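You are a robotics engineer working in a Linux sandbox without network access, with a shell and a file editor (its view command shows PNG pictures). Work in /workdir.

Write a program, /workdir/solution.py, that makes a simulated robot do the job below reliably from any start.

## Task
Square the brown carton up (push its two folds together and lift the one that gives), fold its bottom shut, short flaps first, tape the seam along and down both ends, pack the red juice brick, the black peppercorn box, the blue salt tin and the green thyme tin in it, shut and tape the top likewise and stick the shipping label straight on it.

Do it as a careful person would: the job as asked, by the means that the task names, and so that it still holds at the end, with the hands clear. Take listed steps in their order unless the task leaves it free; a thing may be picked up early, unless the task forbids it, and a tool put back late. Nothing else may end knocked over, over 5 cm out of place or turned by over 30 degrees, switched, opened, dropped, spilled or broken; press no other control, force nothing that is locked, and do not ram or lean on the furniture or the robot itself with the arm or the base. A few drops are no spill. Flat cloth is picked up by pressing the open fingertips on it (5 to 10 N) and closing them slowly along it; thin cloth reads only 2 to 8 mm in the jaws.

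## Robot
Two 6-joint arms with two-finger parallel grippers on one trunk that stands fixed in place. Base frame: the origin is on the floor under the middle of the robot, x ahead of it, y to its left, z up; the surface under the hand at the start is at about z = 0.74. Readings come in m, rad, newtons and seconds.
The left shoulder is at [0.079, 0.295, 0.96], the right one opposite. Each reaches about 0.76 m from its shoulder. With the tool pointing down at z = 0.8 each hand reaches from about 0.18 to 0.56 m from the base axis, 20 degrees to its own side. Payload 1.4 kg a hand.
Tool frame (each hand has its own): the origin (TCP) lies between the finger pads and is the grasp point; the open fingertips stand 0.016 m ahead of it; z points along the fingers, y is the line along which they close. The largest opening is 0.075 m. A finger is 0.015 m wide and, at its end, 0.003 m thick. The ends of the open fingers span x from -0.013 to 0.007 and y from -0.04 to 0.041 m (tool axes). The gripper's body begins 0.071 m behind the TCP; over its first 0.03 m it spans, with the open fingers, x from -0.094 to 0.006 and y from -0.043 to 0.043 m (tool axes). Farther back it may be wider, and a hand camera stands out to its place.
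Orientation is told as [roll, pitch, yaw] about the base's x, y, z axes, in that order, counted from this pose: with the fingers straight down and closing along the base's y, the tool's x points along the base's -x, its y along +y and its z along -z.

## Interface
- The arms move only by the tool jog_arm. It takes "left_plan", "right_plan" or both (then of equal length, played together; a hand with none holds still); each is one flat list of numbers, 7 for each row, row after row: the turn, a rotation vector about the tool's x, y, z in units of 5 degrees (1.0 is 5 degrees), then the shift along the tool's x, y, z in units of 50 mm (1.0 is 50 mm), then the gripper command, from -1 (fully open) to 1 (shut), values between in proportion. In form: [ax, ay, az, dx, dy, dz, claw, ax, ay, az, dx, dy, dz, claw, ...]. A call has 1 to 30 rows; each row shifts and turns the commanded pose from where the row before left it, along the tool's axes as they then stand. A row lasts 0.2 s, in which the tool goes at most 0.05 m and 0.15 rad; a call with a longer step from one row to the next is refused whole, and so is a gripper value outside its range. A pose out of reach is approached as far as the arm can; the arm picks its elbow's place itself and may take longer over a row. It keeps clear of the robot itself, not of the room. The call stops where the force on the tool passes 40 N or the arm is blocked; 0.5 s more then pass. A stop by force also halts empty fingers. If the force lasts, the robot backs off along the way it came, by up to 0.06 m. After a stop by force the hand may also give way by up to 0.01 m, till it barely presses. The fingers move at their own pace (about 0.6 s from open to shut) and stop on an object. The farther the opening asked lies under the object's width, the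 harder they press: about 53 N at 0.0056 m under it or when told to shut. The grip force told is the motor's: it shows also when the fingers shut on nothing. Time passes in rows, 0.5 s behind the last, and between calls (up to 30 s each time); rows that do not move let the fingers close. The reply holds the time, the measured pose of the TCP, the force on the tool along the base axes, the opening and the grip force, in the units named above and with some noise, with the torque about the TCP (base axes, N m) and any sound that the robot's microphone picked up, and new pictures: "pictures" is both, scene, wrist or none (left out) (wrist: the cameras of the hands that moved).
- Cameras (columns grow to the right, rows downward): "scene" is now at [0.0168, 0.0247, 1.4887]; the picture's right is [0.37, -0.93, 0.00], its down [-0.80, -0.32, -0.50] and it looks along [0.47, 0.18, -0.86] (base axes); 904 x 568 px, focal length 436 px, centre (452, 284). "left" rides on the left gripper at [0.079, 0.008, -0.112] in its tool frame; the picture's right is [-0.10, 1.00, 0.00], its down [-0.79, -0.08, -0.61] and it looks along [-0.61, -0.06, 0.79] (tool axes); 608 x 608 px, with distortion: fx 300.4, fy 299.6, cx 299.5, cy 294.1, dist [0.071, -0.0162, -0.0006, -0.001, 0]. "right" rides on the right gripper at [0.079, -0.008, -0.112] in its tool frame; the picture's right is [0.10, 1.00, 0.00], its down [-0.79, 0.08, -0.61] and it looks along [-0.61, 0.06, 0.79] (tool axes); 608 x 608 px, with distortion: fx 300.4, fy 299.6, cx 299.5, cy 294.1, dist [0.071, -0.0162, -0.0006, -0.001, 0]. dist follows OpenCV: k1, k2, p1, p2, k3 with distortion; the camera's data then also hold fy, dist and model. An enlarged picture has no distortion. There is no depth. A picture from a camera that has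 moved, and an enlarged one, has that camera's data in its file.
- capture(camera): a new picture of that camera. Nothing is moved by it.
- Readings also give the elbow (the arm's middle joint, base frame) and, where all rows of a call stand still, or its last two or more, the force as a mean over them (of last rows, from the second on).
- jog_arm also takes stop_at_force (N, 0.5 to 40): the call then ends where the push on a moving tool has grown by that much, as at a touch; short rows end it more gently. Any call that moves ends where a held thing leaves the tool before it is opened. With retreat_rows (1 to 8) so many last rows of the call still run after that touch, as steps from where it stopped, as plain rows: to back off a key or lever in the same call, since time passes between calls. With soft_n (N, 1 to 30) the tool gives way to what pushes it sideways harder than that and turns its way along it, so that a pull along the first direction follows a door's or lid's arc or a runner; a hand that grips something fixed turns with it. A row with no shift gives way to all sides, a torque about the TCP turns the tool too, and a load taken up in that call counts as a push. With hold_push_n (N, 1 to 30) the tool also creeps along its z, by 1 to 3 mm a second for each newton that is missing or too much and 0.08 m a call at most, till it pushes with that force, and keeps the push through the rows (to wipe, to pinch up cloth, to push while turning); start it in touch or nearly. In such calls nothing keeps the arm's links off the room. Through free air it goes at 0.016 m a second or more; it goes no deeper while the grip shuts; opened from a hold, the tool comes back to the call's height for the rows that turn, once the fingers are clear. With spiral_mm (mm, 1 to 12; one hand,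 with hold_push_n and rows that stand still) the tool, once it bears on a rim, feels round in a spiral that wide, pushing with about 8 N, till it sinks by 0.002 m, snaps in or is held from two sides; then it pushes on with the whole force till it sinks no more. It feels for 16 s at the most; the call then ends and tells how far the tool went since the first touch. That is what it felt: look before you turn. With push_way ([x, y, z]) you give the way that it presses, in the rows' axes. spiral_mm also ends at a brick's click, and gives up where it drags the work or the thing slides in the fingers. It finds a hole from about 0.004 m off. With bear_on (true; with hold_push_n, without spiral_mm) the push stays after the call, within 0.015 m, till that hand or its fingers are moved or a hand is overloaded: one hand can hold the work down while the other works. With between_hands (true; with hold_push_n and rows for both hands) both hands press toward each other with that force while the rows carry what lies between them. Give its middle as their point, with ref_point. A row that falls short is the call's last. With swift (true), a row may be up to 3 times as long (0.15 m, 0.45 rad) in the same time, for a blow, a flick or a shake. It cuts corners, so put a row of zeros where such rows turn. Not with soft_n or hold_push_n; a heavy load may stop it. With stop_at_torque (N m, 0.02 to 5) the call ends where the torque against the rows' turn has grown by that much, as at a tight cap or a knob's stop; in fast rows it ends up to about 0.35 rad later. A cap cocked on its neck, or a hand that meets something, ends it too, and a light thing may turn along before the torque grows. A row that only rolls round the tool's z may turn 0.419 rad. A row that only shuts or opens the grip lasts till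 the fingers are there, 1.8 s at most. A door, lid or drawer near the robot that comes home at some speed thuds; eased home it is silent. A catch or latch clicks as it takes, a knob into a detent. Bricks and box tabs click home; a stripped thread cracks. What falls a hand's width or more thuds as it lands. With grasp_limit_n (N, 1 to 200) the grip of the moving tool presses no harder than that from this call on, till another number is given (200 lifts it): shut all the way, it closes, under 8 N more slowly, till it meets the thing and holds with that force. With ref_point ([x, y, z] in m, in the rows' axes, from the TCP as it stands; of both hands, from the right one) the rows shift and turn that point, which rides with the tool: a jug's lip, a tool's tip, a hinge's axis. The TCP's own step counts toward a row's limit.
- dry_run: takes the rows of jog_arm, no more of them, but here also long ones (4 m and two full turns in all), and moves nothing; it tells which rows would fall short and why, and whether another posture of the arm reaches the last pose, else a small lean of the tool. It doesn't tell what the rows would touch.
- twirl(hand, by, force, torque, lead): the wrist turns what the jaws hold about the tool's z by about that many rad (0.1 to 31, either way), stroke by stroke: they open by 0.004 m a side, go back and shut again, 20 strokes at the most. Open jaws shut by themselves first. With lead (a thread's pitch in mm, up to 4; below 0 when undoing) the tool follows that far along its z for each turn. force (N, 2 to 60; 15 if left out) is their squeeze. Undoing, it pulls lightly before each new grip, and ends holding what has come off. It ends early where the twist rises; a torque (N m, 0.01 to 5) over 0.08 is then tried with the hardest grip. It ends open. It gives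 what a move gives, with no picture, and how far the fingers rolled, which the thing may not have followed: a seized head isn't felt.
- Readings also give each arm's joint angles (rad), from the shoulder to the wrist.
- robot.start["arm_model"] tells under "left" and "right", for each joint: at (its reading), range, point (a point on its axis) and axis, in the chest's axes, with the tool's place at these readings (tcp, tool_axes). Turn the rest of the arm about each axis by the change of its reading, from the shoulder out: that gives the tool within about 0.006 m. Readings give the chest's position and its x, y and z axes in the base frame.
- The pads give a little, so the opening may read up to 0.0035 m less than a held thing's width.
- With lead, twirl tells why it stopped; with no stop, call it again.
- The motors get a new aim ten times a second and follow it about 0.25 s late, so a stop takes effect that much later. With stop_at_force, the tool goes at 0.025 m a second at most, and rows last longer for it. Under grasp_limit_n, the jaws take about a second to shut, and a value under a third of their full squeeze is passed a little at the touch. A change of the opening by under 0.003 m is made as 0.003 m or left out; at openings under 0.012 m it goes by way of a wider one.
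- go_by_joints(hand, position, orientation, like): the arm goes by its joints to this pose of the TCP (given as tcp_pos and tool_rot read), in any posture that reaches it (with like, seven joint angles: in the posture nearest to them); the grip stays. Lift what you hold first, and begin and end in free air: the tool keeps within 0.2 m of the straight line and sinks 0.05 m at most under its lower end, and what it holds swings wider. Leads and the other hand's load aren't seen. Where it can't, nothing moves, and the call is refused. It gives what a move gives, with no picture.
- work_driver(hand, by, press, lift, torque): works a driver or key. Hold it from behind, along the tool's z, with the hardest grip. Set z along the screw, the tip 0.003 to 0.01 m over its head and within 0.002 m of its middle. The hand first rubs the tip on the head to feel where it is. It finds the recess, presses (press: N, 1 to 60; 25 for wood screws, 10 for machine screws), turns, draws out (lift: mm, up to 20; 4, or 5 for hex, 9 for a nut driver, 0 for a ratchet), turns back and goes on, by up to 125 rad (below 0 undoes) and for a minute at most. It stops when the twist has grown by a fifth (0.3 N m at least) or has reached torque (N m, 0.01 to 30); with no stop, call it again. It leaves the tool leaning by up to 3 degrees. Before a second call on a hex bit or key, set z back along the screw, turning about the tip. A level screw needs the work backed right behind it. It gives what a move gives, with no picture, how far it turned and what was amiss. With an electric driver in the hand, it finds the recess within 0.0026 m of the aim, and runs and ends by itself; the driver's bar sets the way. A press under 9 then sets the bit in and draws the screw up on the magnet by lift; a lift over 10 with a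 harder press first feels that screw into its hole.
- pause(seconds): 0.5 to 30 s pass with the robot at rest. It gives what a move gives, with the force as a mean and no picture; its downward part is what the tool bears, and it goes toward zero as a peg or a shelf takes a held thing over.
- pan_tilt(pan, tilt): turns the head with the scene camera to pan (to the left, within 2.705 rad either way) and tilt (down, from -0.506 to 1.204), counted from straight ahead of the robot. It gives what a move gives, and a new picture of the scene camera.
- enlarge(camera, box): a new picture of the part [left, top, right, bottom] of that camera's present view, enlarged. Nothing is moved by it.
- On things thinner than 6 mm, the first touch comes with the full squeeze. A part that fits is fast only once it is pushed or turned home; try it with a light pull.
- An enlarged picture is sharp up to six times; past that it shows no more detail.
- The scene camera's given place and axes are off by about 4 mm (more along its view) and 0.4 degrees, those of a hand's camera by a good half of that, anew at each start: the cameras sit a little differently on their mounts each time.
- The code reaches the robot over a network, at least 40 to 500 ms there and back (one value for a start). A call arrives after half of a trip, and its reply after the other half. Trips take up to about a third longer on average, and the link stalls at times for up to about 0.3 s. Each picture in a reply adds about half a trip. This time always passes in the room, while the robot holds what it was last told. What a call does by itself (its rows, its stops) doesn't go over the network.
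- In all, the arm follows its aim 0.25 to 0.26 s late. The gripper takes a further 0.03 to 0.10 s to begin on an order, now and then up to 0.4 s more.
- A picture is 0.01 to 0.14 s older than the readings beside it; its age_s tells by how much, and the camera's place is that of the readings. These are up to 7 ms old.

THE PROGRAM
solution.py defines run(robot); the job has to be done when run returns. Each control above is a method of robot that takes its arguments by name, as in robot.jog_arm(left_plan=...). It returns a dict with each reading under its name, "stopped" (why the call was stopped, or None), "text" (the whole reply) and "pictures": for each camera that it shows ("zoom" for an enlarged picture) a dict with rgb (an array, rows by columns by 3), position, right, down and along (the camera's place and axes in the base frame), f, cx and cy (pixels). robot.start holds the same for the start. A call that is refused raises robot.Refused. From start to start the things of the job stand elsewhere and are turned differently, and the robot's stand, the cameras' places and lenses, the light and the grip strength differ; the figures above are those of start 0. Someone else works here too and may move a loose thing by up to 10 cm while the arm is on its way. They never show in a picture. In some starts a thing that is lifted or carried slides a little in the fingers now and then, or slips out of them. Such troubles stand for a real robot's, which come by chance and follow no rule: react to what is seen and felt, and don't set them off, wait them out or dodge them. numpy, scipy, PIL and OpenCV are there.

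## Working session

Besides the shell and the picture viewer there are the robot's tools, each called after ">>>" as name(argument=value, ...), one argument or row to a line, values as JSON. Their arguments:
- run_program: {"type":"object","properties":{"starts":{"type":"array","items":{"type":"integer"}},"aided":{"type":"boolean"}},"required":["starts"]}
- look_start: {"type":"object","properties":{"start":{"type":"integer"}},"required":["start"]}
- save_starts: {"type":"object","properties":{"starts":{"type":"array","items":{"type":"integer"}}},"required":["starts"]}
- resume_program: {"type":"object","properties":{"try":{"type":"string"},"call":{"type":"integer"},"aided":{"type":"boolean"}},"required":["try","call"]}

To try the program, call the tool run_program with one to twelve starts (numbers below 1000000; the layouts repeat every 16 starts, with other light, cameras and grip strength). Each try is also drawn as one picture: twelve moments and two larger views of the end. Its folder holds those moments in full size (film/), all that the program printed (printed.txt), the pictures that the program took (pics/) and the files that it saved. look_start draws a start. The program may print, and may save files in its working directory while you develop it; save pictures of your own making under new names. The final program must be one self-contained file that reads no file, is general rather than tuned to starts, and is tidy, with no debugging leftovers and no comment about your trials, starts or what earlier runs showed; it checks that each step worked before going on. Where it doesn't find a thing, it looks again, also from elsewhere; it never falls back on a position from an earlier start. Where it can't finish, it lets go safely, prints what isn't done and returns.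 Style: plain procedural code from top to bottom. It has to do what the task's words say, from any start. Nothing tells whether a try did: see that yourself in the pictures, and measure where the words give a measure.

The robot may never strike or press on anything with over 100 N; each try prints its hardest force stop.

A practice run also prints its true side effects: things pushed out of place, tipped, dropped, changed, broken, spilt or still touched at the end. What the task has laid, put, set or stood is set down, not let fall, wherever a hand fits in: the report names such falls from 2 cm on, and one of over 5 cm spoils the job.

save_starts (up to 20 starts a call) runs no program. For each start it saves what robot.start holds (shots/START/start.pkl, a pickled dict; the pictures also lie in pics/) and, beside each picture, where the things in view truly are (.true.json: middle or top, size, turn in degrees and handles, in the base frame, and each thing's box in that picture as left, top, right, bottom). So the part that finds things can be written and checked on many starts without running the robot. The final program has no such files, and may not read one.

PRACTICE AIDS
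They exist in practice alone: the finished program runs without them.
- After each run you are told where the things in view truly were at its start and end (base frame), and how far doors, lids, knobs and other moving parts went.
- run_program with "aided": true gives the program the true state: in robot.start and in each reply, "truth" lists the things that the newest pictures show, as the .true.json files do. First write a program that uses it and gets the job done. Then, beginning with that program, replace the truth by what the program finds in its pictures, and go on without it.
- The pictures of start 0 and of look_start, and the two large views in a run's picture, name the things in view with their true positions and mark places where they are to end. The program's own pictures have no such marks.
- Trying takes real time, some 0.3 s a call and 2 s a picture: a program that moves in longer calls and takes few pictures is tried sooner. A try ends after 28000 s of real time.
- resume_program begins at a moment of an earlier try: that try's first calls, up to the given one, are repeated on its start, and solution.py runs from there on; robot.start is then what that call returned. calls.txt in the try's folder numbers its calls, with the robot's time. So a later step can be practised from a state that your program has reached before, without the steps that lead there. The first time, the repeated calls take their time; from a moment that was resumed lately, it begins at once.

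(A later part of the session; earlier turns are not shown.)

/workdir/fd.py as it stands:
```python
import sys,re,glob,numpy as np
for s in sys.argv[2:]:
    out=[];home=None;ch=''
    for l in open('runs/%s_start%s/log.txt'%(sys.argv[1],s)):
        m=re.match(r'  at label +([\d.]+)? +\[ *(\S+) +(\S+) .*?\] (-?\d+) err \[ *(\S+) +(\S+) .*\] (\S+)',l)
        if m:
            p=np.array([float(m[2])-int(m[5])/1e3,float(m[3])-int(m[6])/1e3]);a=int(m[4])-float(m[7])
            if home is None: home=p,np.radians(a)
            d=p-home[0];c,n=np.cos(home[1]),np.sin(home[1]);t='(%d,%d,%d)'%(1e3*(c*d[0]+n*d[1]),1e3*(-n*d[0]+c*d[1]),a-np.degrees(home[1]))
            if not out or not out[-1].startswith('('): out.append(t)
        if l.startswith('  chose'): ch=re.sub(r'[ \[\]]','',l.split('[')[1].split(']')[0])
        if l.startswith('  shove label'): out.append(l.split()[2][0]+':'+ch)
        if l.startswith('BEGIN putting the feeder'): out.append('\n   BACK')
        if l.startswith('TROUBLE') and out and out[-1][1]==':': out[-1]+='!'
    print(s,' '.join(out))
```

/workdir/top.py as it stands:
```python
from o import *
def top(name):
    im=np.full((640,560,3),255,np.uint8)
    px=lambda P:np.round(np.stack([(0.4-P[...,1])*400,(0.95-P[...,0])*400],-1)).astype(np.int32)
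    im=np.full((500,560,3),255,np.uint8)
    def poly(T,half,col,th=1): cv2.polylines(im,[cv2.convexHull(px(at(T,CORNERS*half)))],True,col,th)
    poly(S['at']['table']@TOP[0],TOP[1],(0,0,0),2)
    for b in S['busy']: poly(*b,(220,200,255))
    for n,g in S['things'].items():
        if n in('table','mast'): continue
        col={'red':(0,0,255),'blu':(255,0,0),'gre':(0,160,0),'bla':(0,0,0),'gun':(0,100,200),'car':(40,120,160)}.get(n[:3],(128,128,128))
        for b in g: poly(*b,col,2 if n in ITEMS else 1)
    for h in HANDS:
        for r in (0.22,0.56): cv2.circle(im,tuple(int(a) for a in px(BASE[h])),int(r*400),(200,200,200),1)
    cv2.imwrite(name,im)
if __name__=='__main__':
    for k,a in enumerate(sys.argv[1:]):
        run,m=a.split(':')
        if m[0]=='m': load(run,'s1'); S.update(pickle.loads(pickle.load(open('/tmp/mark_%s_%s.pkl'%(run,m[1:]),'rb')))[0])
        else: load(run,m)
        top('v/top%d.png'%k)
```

```bash
cd /workdir && awk '/BEGIN standing/{f=1} f&&NR<1440' runs/122_start280/log.txt | grep "^BEGIN\|^STEP\|== \|  move\|search" | cut -c1-150 | grep -v search; awk '/BEGIN taping the bottom/{f=1} f' runs/122_start280/log.txt | grep chose | head -4 | cut -c1-200
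```

```text
BEGIN standing it bottom up 448 839
STEP <lambda> 448 839
  move left [ 0.405 -0.025  0.868] 155 0.79
  == measured 0.88 front wall err [-0. -1. -1.] K [ 0.397 -0.025  0.868] long axis 154.9 skew 87.3 [[0, 0, -48, 0], [2, -1, -1, 0]]
BEGIN folding the bottom 462 894
STEP placed_step 462 894
  == measured 0.88 front wall err [-1. -1. -1.] K [ 0.408 -0.026  0.868] long axis 155.0 skew 87.2 [[0, 48, -48, 0], [2, -1, -1, 0]]
STEP placed_step 479 922
  == measured 0.84 front wall err [-1.  0. -1.] K [ 0.403 -0.024  0.868] long axis 155.6 skew 86.4 [[0, 48, -48, 48], [2, -1, -1, 0]]
STEP placed_step 496 950
  == measured 0.90 front wall err [-1. -1. -1.] K [ 0.409 -0.028  0.868] long axis 154.4 skew 87.3 [[0, 87, 44, 87], [2, -1, -1, 0]]
STEP placed_step 535 1020
  == measured 0.88 front wall err [-1. -1. -1.] K [ 0.401 -0.02   0.868] long axis 144.7 skew 89.4 [[41, 87, 44, 87], [2, -1, -1, 0]]
BEGIN taping the bottom 567 1079
STEP placed_step 567 1079
STEP carry_gun 571 1086
  == tracked front wall err [-1. -1. -1.] K [ 0.402 -0.017  0.868] long axis 144.2 skew 89.4 [[90, 90, 90, 90], [2, -1, -1, 0]]
  == tracked front wall err [-1. -1. -1.] K [ 0.402 -0.017  0.868] long axis 144.1 skew 89.4 [[90, 90, 90, 90], [2, -1, -1, 0]]
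  == tracked front wall err [-2. -1. -1.] K [ 0.402 -0.017  0.868] long axis 144.1 skew 89.4 [[90, 90, 90, 90], [2, -1, -1, 0]]
  chose right [] 0.012 {}
  chose left [0.07, 0, 20, 180, 180] 0.015 {}
  chose left [-0.04, -0.036, 20, 120, 0] 0.0057 {'reach': ((0.07), 0, [-0.5, 0.7, 0.9, 1.3, -0.4, -2.0]), 'arm': ((0.006), 1)}
  chose right [] -0.0924 {'self': ((-0.092), 1)}
```

```bash
cd /workdir && awk '/BEGIN squaring/{f=1} f' runs/122_start264/log.txt | grep -v "chose\|search" | awk '/opening spot|^STEP|TROUBLE|==|  at black|watch|dragged|T pinched|T lead|T pinned|T turn|hunt/' | cut -c1-170 | head -50; grep "item black" runs/122_start264/log.txt; python top.py 122_start264:s2 122_start248:s2 122_start280:s2
```

```text
  == measured 0.93 front wall err [-0. -1. -0.] K [ 0.198 -0.234  0.746] long axis 45.1 skew 2.0 [[0, 0, 0, 0], [0, 0, 0, 0]]
STEP open_carton 395 658
STEP carry_item 395 658
  at black 0.99 [ 0.43  -0.356  0.755] 26 err [ 0 -1  0] 0.5
  at black 0.84 [ 0.432 -0.352  0.755] 26 err [2 3 0] 0.6
  at black 0.87 [0.27  0.014 0.755] -54 err [-1 -1  0] 0.2
  opening spot [ 0.42  -0.005] 32 0.84
   T dragged ([0.266, -0.164, 0.742], -128.0, 0) 
  == measured 0.97 front wall err [-1. -0. -0.] K [ 0.22  -0.224  0.746] long axis 52.5 skew 1.9 [[0, 0, 0, 0], [0, 0, 0, 0]]
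   T dragged ([0.307, -0.118, 0.742], -113.0, 0) 
  == measured 0.97 front wall err [-1. -1. -0.] K [ 0.277 -0.188  0.747] long axis 66.9 skew 2.5 [[0, 0, 0, 0], [0, 0, 0, 0]]
  watch black peppercorn box 0.13 [-0.007  0.005  0.   ]
  at black 0.14 [0.27  0.026 0.755] -63 err [ -7 -12   0] -25.1
  at black 0.00 [0.27  0.014 0.755] -54 err [ -7 -24   0] -15.8
  at black 0.57 [0.271 0.038 0.755] -39 err [-6  0  0] -1.0
  hunt black peppercorn box 0.81
  at black  [0.275 0.037 0.755] -38 err [-2 -1  0] 0.2
  at black 0.83 [0.275 0.037 0.755] -38 err [-2 -1  0] 0.2
   T dragged ([0.41, -0.026, 0.742], -70.0, 0) 
  == measured 0.93 front wall err [-2. -0. -0.] K [ 0.434 -0.097  0.747] long axis 109.7 skew 2.5 [[0, 0, 0, 0], [0, 0, 0, 0]]
   T dragged ([0.422, -0.004, 0.742], -58.0, 0) 
  == measured 0.93 front wall err [-2. -1. -0.] K [ 0.46  -0.068  0.747] long axis 122.2 skew 2.5 [[0, 0, 0, 0], [0, 0, 0, 0]]
   T pinched ([0.43, 0.0, 0.75], -54.0, 3) bbf:-37
   T turn ([0.434, 0.001, 0.745], -55.0, 2) bbf:-55
   T turn ([0.433, 0.0, 0.745], -55.0, 2) bbf:-71
   T turn ([0.434, 0.0, 0.746], -55.0, 3) bbf:-85 lw:2
   T pinned ([0.434, 0.0, 0.745], -55.0, 2) bbf:-86
   T lead 15 0 ([0.434, 0.0, 0.744], -56.0, 1) bbf:-86 fbf:-4 lbf:4 lw:6
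   T lead 15 2 ([0.434, 0.0, 0.745], -56.0, 1) bbf:-86 fbf:-5 lbf:5 lw:6
   T lead 15 4 ([0.434, 0.0, 0.745], -56.0, 1) bbf:-86 fbf:-5 lbf:5 lw:6
   T lead 30 0 ([0.434, -0.002, 0.753], -56.0, 2) bbf:-90 fbf:-5 lbf:6 lw:9
   T lead 30 2 ([0.431, -0.002, 0.742], -56.0, 0) bbf:-88 lw:23
   T lead 45 0 ([0.431, -0.002, 0.742], -56.0, 0) bbf:-88 lw:40
   T lead 60 0 ([0.431, -0.002, 0.742], -56.0, 0) bbf:-88 lw:55
   T lead 75 0 ([0.431, 0.0, 0.742], -55.0, 0) bbf:-87 lbf:6 lw:62
   T lead 75 2 ([0.431, 0.001, 0.742], -55.0, 0) bbf:-87 lbf:7 lw:63
   T lead 75 4 ([0.431, 0.004, 0.742], -55.0, 1) bbf:-86 lbf:8 lw:63
   T lead 90 0 ([0.429, 0.012, 0.743], -52.0, 1) bbf:-84 fbf:-3 lbf:14 lw:67
   T lead 90 2 ([0.429, 0.013, 0.743], -52.0, 1) bbf:-84 fbf:-3 lbf:14 lw:68
   T lead 90 4 ([0.429, 0.013, 0.743], -52.0, 1) bbf:-84 fbf:-3 lbf:15 lw:69
   T lead 90 6 ([0.429, 0.014, 0.743], -51.0, 1) bbf:-83 fbf:-3 lbf:17 lw:70
   T lead 90 8 ([0.429, 0.015, 0.743], -51.0, 1) bbf:-83 fbf:-3 lbf:18 lw:72
TROUBLE the walls do not give
  == measured 0.90 front wall err [-0. -0. -1.] K [0.467 0.006 0.794] long axis 124.5 skew 42.7 [[0, 0, -53, 0], [0, 0, 0, 0]]
  watch black peppercorn box 0.0 [0. 0. 0.]
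  at black 0.07 [0.279 0.057 0.755] -27 err [-143  -93  740] 9.1
  at black 0.02 [0.279 0.034 0.755] -41 err [-143 -116  740] -4.6
  at black 0.01 [0.279 0.034 0.755] -41 err [-143 -116  740] -4.7
  hunt black peppercorn box 0
  hunt black peppercorn box 0
  item black peppercorn box left [0.419 0.149] [0.272 0.015] (0, 0.5, 0) 0.3
  item black peppercorn box right [0.278 0.011] [ 0.433 -0.356] (0, 0.5, 0) 0.29
  item black peppercorn box right [ 0.43  -0.356] [0.272 0.015] (0, 0.5, 0) 0.3
```

```bash
cd /workdir && python fd.py 122 248 264 280 249 265 281 | cut -c1-420; python top.py 122_start264:s2 122_start248:s2 122_start280:s2 122_start249:s2 122_start274:s2; ls -t v/top*.png | head -3
```

```text
248 (0,0,0) r:30,45,0,1.35 (35,-1,2) r:-20,45,0,0.7 (50,-102,19) r:15,45,0,0.7 (60,-131,14) r:15,45,0,0.7 (77,-262,10) r:30,45,0,1 (92,-392,13) 
   BACK (92,-392,13) r:30,0,0,1.35 (82,-254,0) r:45,0,0,1.35 (86,-116,0) r:55,0,180,0.7 (87,-5,0) r:-10,-15,0,0.7 (29,0,-3)
264 (0,0,0) r:30,45,0,1.35 (33,-1,3) r:-20,45,0,0.7 (51,-100,24) r:15,45,0,0.7 (64,-132,18) r:15,45,0,0.7 (74,-166,12) r:15,45,0,0.7 (90,-296,10) r:30,45,0,1 (95,-332,5) r:0,0,180,1.35 (93,-351,2)
280 (0,0,0) r:30,45,0,1.35 (37,-1,4) r:-20,45,0,0.7 (51,-100,21) r:15,45,0,0.7 (62,-134,14) r:15,45,0,0.7 (82,-271,12) r:30,45,0,1 (95,-393,11)
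249 (0,0,0) r:55,0,0,1 (24,0,1) r:-20,15,0,0.7! (30,-68,8) r:-20,0,0,0.7! (36,-154,3) r:-20,0,0,1! (38,-220,3) r:30,45,0,1 (55,-375,13) r:45,15,0,0.7 (58,-382,9) r:45,15,0,0.7 (60,-390,3) 
   BACK (60,-390,4) r:30,15,0,1 (58,-247,-3) r:45,0,0,0.7 (60,-156,0) r:55,15,180,1 (62,-11,0) r:55,15,180,0.7 (62,-4,0) r:-10,-15,0,0.7 (25,-1,-3) r:-20,0,0,0.7 (25,-1,-3)
265 (0,0,0) r:55,0,0,1 (27,0,0) r:-20,15,0,0.7! (32,-67,8) r:-20,0,0,0.7 (36,-161,3) r:-20,0,0,1 (39,-277,1) r:30,45,0,1 (48,-408,7) 
   BACK (48,-408,7) r:30,15,0,1 (44,-261,-1) r:55,0,0,1 (48,-121,0) r:55,15,180,0.7 (48,-1,0) r:0,-30,0,0.7 (21,0,0)
281 (0,0,0) r:55,0,0,1 (26,0,1) r:-20,15,0,0.7! (30,-69,9) r:-20,0,0,0.7! (35,-156,3) r:-20,0,0,0.7 (39,-252,4) r:30,45,0,1 (54,-396,6) 
   BACK (54,-396,6) r:30,15,0,1 (46,-256,5) r:55,-15,0,1.35 (49,-115,0) r:55,15,180,0.7 (48,-5,0) r:-20,0,0,1 (24,-2,-1) r:-20,0,0,1 (21,-2,0)
v/top4.png
v/top3.png
v/top2.png
```

```bash
cd /workdir && wc -l src/*.py && cat b.sh && cat src/c_find.py
```

```text
   317 src/a_arm.py
   134 src/b_see.py
   185 src/c_find.py
   271 src/d_square.py
    72 src/e_gun.py
   222 src/f_fold.py
   110 src/g_tape.py
   203 src/h_pack.py
    59 src/i_label.py
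    82 src/i_room.py
    42 src/j_run.py
    49 src/z_dev.py
  1746 total
# b.sh [last step] [run mark]
L=${1:-99}; [ $# -gt 0 ] && shift; python mk.py src/*.py "$@"; sed -i "s/^LAST = 99/LAST = $L/" solution.py; python -m pyflakes solution.py 2>/dev/null; python -c "import solution"
# ---- the things, and where they are
LENGTH, WIDTH, HEIGHT, FLAP, BOARD = 0.21, 0.15, 0.106, 0.0755, 0.0035
LABEL = V(0.114, 0.076)
ITEMS = {'red juice brick': V(0.085, 0.048, 0.036), 'blue salt tin': V(0.052, 0.052, 0.04), 'green thyme tin': V(0.046, 0.046, 0.038), 'black peppercorn box': V(0.068, 0.044, 0.03)}
def offset(*p): return frame(np.eye(3), p)
def panels(K, skew=np.pi / 2, flaps=np.zeros((2, 4))):
    """The carton's boards as boxes: 4 walls (front, left, back, right), their bottom flaps, their top flaps."""
    d = V(-np.cos(skew), np.sin(skew), 0) * WIDTH / 2
    ring = [-X * LENGTH / 2 - d, X * LENGTH / 2 - d, X * LENGTH / 2 + d, -X * LENGTH / 2 + d]
    walls, lids = [], [[], []]
    for i in range(4):
        p, q = ring[i], ring[(i + 1) % 4]; u = unit(q - p); out = V(u[1], -u[0], 0); mid = (p + q + out * BOARD) / 2; h = HEIGHT / 2 - 0.004 * (i % 2)
        walls.append(box(K @ frame(np.transpose([u, Z, out]), mid), norm(q - p), 2 * h, BOARD))
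        for end, up in enumerate((-1, 1)):
            c, s = np.cos(flaps[end][i]), np.sin(flaps[end][i]); v = c * up * Z - s * out
            lids[end].append(box(K @ frame(np.transpose([u, v, c * up * out + s * Z]), mid + up * h * Z + v * FLAP / 2), norm(q - p) - 0.006, FLAP, BOARD))
    return walls + lids[0] + lids[1]
def lying(C, skew):
    """The frame of the carton lying on its front wall. C is that wall's frame: x toward the top flaps, y toward the left fold."""
    R = C[:3, [1, 2, 0]]
    return frame(R, C[:3, 3] + BOARD * Z + R @ V(-np.cos(skew), np.sin(skew), 0) * WIDTH / 2)
TOP = box(offset(0, 0, -0.012), 0.7, 0.95, 0.024)
LEAFLET = box(frame(ry(-60 * D), (0.076, 0, 0.132)), 0.305, 0.42, 0.003)
FEEDER, PEEL_BAR = box(offset(0.032, 0, -0.0375), 0.104, 0.12, 0.075), box(offset(-0.026, 0, -0.004), 0.014, 0.1, 0.008)
ROLL, HANDLE = box(offset(0.0345, 0.0075, 0), 0.108, 0.108, 0.048), box(offset(-0.089, -0.017, 0), 0.125, 0.019, 0.028)
SHEET = box(offset(0, -WIDTH / 2, 0.005), HEIGHT + 2 * FLAP, LENGTH + WIDTH, 0.01)
# For each kind: its colour, its height, its plates to scan for, its bodies, the turns to try, its obstacles.
KINDS = {'table': ('grey', 0, [TOP], solids([TOP]), np.arange(-60, 61, 2.5), [box(offset(0, 0, -0.1), 4, 4, 0.2), box(offset(0, 0.625, 0), 4, 0.3, 4), box(offset(0.5, 0, 0), 0.3, 4, 4), box(offset(0, -1.005, 0), 0.7, 1, 0.085)]),
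         'leaflet': ('white', 0, [LEAFLET], solids([LEAFLET]), np.arange(-30, 31, 5), [LEAFLET, box(offset(0.14, 0, 0.08), 0.1, 0.42, 0.16)]),
         'label': ('white', 0.075, [box(np.eye(4), *LABEL, 0)], solids([box(np.eye(4), *LABEL, 0.0005)]), np.arange(-60, 61, 8), [FEEDER, PEEL_BAR, box(offset(-0.045, 0, 0), 0.024, 0.08, 0.004)]),
         'gun': ('brown', 0.029, [ROLL, HANDLE], solids([ROLL], CYLINDER) + solids([HANDLE]), np.arange(0, 360, 6),
                 [box(offset(0.0345, 0.0075, 0), 0.11, 0.11, 0.058), box(offset(0.12, -0.03, 0), 0.07, 0.065, 0.058), box(offset(-0.09, -0.017, 0), 0.13, 0.024, 0.034)]),
         'carton': ('brown', 0, [SHEET], solids(panels(lying(np.eye(4), 2 * D), 2 * D)), np.arange(-90, 90, 4), [SHEET])}
def item_kinds(name):
    """The ways in which an item can rest on the table, the upright one first."""
    colour, size = name.split()[0], ITEMS[name]; round_ = name.endswith('tin')
    for R in (np.eye(3), rx(90 * D), ry(90 * D))[:3 - round_]:
        whole = box(np.eye(4), *np.abs(R @ size)); turns = [0] if round_ and R[2, 2] > 0.5 else np.arange(0, 180, 15)
        yield colour, whole[1][2], [whole], solids([box(frame(R, 0 * Z), *size)], CYLINDER if round_ else CORNERS), np.array(turns), [whole]
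def set_thing(name, T, kind=None):
    S['kind'][name] = kind = kind or S['kind'][name]; S['at'][name] = T = T if len(kind[4]) > 1 else offset(*T[:3, 3]); S['things'][name] = [(T @ B, half) for B, half in kind[5]]
def slots_show(pics, C):
    """How dark the slots between the flat carton's flaps are, if it lies in this frame."""
    lines = at(C, np.array([[(x * side, LENGTH / 2 - WIDTH + y, 0.012) for y in np.arange(-0.012, 0.0121, 0.001)] for x in np.arange(0.065, 0.12, 0.005) for side in (1, -1)]))
    light = np.vstack([sample(np.where(pic['hidden'], np.nan, tone(pic, 'white')), pixel(pic, lines), np.nan) for pic in pics])
    return np.nansum(np.median(light, 1) - light.min(1)) / max(np.isfinite(light).all(1).sum(), 1)
def without_others(name, pics):
    """These pictures with the other things hidden that stand up from the table."""
    others = [b for n in S['at'] if n not in (name, 'table') for b in solids(S['things'][n])]
    return [dict(pic, hidden=pic['hidden'] | paint(pic, others)) for pic in pics]
def kinds(name): return list(item_kinds(name)) if name in ITEMS else [KINDS[name]]
def likely(kind, pics, T, half):
    """The few frames in this rectangle where a thing of this kind is most likely to be, and how far off they may be."""
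    colour, height, plates, _, turns, _ = kind; margin = np.clip(max(half[1] for _, half in plates) / 8, 0.009, 0.02)
    return scan(pics, colour, plates, spread_over(frame(T[:3, :3], V(*T[:2, 3], TABLE + height)), half, margin), turns * D + heading(T[:3, 0]), margin), margin
def shown(pic, bodies, T):
    """The share of these bodies' corners that is in plain view in this frame."""
    return 1 - sample(pic['hidden'], pixel(pic, np.vstack([at(T @ B, points) for B, points in bodies])), 1).mean()
def find(name, pics, T, half):
    """Search this rectangle for a thing: its frame, the share of its outline that is seen to fit, and its kind."""
    best = None, 0, None; pics = without_others(name, pics); half_turn = frame(rz(np.pi), -WIDTH * Y)
    doubts = {'carton': [half_turn], 'table': [offset(-0.05, 0, 0), offset(0.05, 0, 0)], 'leaflet': [offset(-0.09, 0, 0)]}.get(name, [])
    for kind in kinds(name):
        frames, margin = likely(kind, pics, T, half)
        for G, slack in itertools.product(frames + [G @ T for G in frames for T in doubts], (1.3 * margin, 2.2 * margin)):
            G, share = refine(pics, kind[0], kind[3], G, slack)
            if name == 'gun': share *= min(1, 0.6 + max(shown(pic, kind[3], G) for pic in pics))
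            if share > best[1] + 0.2 * (kind is not best[2]) and (name != 'carton' or slots_show(pics, G) > slots_show(pics, G @ half_turn)): best = G, share, kind
    return best
def views(hand, point, near, far, count=100000):
    """Free postures in which the hand's camera sees this point from between these distances."""
    Q = S['rng'].uniform(LOW + V(0.5, 0.7, 0.6, 0.1, 0.15, 0.1), HIGH - V(0.9, 0.6, 0.3, 0.1, 0.15, 0.1), (count, 6))
    T = fk(hand, Q) @ S['mount'][hand]; v = point - T[:, :3, 3]; d = norm(v); v = unit(v)
    ok = (d > near) & (d < far) & (dot(v, T[:, :3, 2]) > np.cos(26 * D)) & (v[:, 2] < -0.55) & (dot(v, T[:, :3, 1]) < 0.1)
    ok &= np.min([box_gap(S['things']['plate'][0], point - v * d[:, None] * t) for t in np.linspace(0.2, 1, 9)], 0) > 0.03; Q = Q[ok]
    return Q[gap(hand, Q) > 0.05]
def look_at(point):
    """A picture of this point from the nearer hand's camera, clear of the fingers, or none."""
    hand = min(HANDS, key=lambda hand: norm(point - BASE[hand])); Q = views(hand, point, 0.25, 0.45)
    if not len(Q): return []
    T = fk(hand, Q) @ S['mount'][hand]; v = unit(point - T[:, :3, 3])
    travel(hand, Q[(norm(Q - S['aim'][hand]) * 0.1 + v[:, 2] + 1.5 * dot(v, T[:, :3, 1])).argmin()], 0.075, room=0.04)
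    pic = look(hand); park(hand)
    return [pic]
def park(*hands):
    """Bring these hands, or both, out of the head's view of the table."""
    def park_one(hand):
        Q = np.array([(turn if hand == 'left' else -turn, back, 1.5, 1.25, 0, 0) for turn in (0.3, 0.15, 0, -0.15) for back in (-0.35, -0.55, -0.75)])
        q = Q[np.minimum(gap(hand, Q, skip=['arm']), 0.045).argmax() if 'table' in S['at'] else 7]
        if norm(q - S['aim'][hand]) > 0.05: travel(hand, q)
    for hand in [hand for hand in hands or HANDS if attempt(park_one, hand)]: park_one(hand)
def looks(pics):
    """These pictures, then pictures with the head turned, then pictures of the table from the hands."""
    yield list(pics) or [look('scene')]
    park(); yield [turn_head(S['pan'] + turn, 1.1) for turn in (0.6, -0.6)] + [turn_head(S['pan'])]
    for x, y in ((-0.15, -0.3), (-0.2, 0.3), (0.1, -0.1), (-0.2, 0), (0.1, 0.3)) * ('table' in S['at']):
        pics = look_at(at(S['at']['table'], x, y, 0))
        if pics: yield pics
def middle_of(name):
    """The middle of a thing, and how far it reaches from there."""
    P = np.vstack([at(T, points) for T, points in solids(S['things'][name])]); middle = (P.min(0) + P.max(0)) / 2
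    return middle, norm(P - middle).max()
SEEN = {'table': 0.45, 'leaflet': 0.5, 'carton': 0.4, 'label': 0.7, 'gun': 0.75}
def hunt(name, pics=()):
    """Search for a thing all over the table; a small one is made sure of in a close-up."""
    T, half = (S['at']['table'], TOP[1] - 0.03) if name != 'table' and 'table' in S['at'] else (place(0.45, -0.15, 0), V(0.35, 0.4))
    for pics in looks(pics):
        for G in likely(kinds(name)[0], without_others(name, pics), T, half)[0] if name in (*ITEMS, 'gun') and 'q' not in pics[0] else [None]:
            G, share, kind = find(name, pics, T, half) if G is None else find(name, [close_up(G[:3, 3], 0.1 if name in ITEMS else 0.18)], G, V(0.036, 0.036))
            if share > 0.3 and ('q' in pics[0] or name in (*ITEMS, 'gun') and share < SEEN.get(name, 0.6)):
                again = find(name, look_at(G[:3, 3]) or pics, G, V(0.08, 0.08))
                if not 0.3 < again[1] < share or norm((again[0] - G)[:3, 3]) > 0.02: G, share, kind = again
            P('  hunt', name, round(share, 2))  # dev
            if share > SEEN.get(name, 0.6):
                versus(name, G)  # dev
                return set_thing(name, G, kind)
    raise Failed('the %s is not to be seen' % name)
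def check(name, pics, slack=0.012, part=0.85):
    """Fit a thing near its last place; gives whether it is still there."""
    colour, _, _, bodies, _, _ = S['kind'][name]; T, share = refine(without_others(name, pics), colour, bodies, S['at'][name], slack, part)
    there = share > min(SEEN.get(name, 1), 0.6, part + 0.08)
    if there: set_thing(name, T)
    versus(name, T, '%.2f' % share)  # dev
    draw(pics[0], [[(T @ B, p) for B, p in bodies]], 'fit_%03d_%s.jpg' % (S['n'], name.split()[0]))  # dev
    return there
def in_view(name, pic):
    """Whether little hides a thing's last place in this picture."""
    return shown(without_others(name, [pic])[0], S['kind'][name][3], S['at'][name]) >= 0.75
def watch():
    """Look whether the loose things in view are still in their places, and find those that are not."""
    pic = look('scene'); pic['hidden'] |= paint(pic, solids(S['things']['carton']))
    for name in [name for name in S['at'] if name in (*ITEMS, 'gun') and in_view(name, pic)]:
        colour, _, _, bodies, _, _ = S['kind'][name]; T = S['at'][name]; G, share = refine(without_others(name, [pic]), colour, bodies, T, 0.01, 0.5)
        if share < 0.5 or norm((G - T)[:3, 3]) > 0.008:
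            P('  watch', name, round(share, 2), np.round((G - T)[:3, 3], 3))  # dev
            locate(name)
def locate(name):
    """Measure closely where a thing is, and search for it if it is not at its last place."""
    for _ in range(4):
        middle, size = middle_of(name)
        if check(name, [close_up(middle, size + 0.03)]): return
        pics = look_at(middle)
        if pics and (check(name, pics) or check(name, pics, 0.025)): return
        G, share, kind = find(name, pics, S['at'][name], V(0.04, 0.04)) if pics else (None, 0, None)
        if share > SEEN.get(name, 0.6) + 0.1: return set_thing(name, G, kind)
        hunt(name)
    raise Failed('the %s cannot be made out' % name)
def calibrate_head():
    """Learn how the head's camera sits on its mount, from pictures of the flat carton with the head turned several ways."""
    C = S['at']['carton']; middle = at(C, SHEET[0][:3, 3]); bodies = KINDS['carton'][3]; pics = []
    for turn, tilt in ((0.6, 1.0), (0, 0.75), (-0.6, 1.0), (0, 1.2)):
        turn_head(heading(middle) + turn, tilt); pics.append(close_up(middle, 0.2))
    spread = np.r_[[0.35 * D] * 3, 0.003, 0.003, 0.005, 0.02, 0.02, 0.1]
    x, share = fit_outline(pics, 'brown', lambda x: [(slid(C, x[6:]) @ B, points) for B, points in bodies], np.zeros(9), spread, (24, 12, 6, 4, 4), lambda x, pic: pic['told'] @ nudge(x[:6]))
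    if share > 0.5: S['head'] = x[:6]; set_thing('carton', slid(C, x[6:]))
    P('head', round(share, 2), np.round(x[:3] / D, 2), np.round(x[3:6] * 1e3, 1))  # dev
    turn_head(S['pan'])
    return share > 0.5
ARM_SPREAD = np.r_[V(1, 1, 1, 2.5, 2.5, 2.5) * D, [0.07] * 6, [0.6 * D] * 3, [0.006] * 3, [0.25 * D] * 3, [0.002] * 3]
def calibrate(hand, count=14):
    """Learn where the arm truly stands, from pictures of the flat carton that its camera takes in many postures."""
    C = S['at']['carton']; bodies = [(C @ B, points) for B, points in KINDS['carton'][3]]; mount = S['mount'][hand]
    Q = views(hand, at(C, SHEET[0][:3, 3]), 0.27, 0.42, 300000); stops, pics = list(Q[:1]), []
    while len(stops) < min(count, len(Q)): stops.append(Q[np.min([norm((Q - q) * V(2, 2, 2, 1, 1, 0.7)) for q in stops], 0).argmax()])
    while stops:
        travel(hand, stops.pop(np.argmin([norm(q - S['aim'][hand]) for q in stops])), 0.075, room=0.04); pics.append(look(hand))
    park(hand)
    x, share = fit_outline(pics, 'brown', lambda x: bodies, np.zeros(24), ARM_SPREAD, (40, 40, 24, 12, 6, 4), lambda x, pic: links(hand, pic['q'], x)[0] @ mount @ nudge(x[18:]))
    P('calibrated', hand, len(Q), round(share, 2), np.round(x[:6] / D, 1), np.round(x[6:12], 2), np.round(x[12:15] / D, 1), np.round(x[15:18] * 1e3))  # dev
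    if share > 0.5: S['fix'][hand] = x
    return share > 0.5
def survey():
    """Find the table and all that is on it, and learn the cameras' and the arms' errors."""
    S['pan'] = 0; S['things']['unseen'] = [box(offset(0, 0, TABLE), 3, 3, 0.08)]; park()
    hunt('carton', [turn_head(pan) for pan in (0.5, -0.6, 0)]); S['pan'] = heading(S['at']['carton'][:3, 3]) / 2
    if not any(calibrate_head() or hunt('carton') for _ in range(3)): raise Failed('the head does not agree with its camera')
    pics = [turn_head(S['pan'] + turn) for turn in (0.5, -0.5, 0)]
    for name in ('table', 'leaflet', 'label'): hunt(name, pics)
    for hand in HANDS:
        for attempt in range(3):
            locate('carton'); before = S['at']['carton']; good = calibrate(hand); locate('carton')
            if good and norm((S['at']['carton'] - before)[:3, 3]) < 0.005: break
        else: raise Failed('the %s arm does not agree with its camera' % hand)
    for name in ('gun', *ITEMS): hunt(name)
    del S['things']['unseen']; S['home'] = dict(S['at']); set_carton(lying(S['at']['carton'], 2 * D), 2 * D, np.zeros((2, 4)))
```

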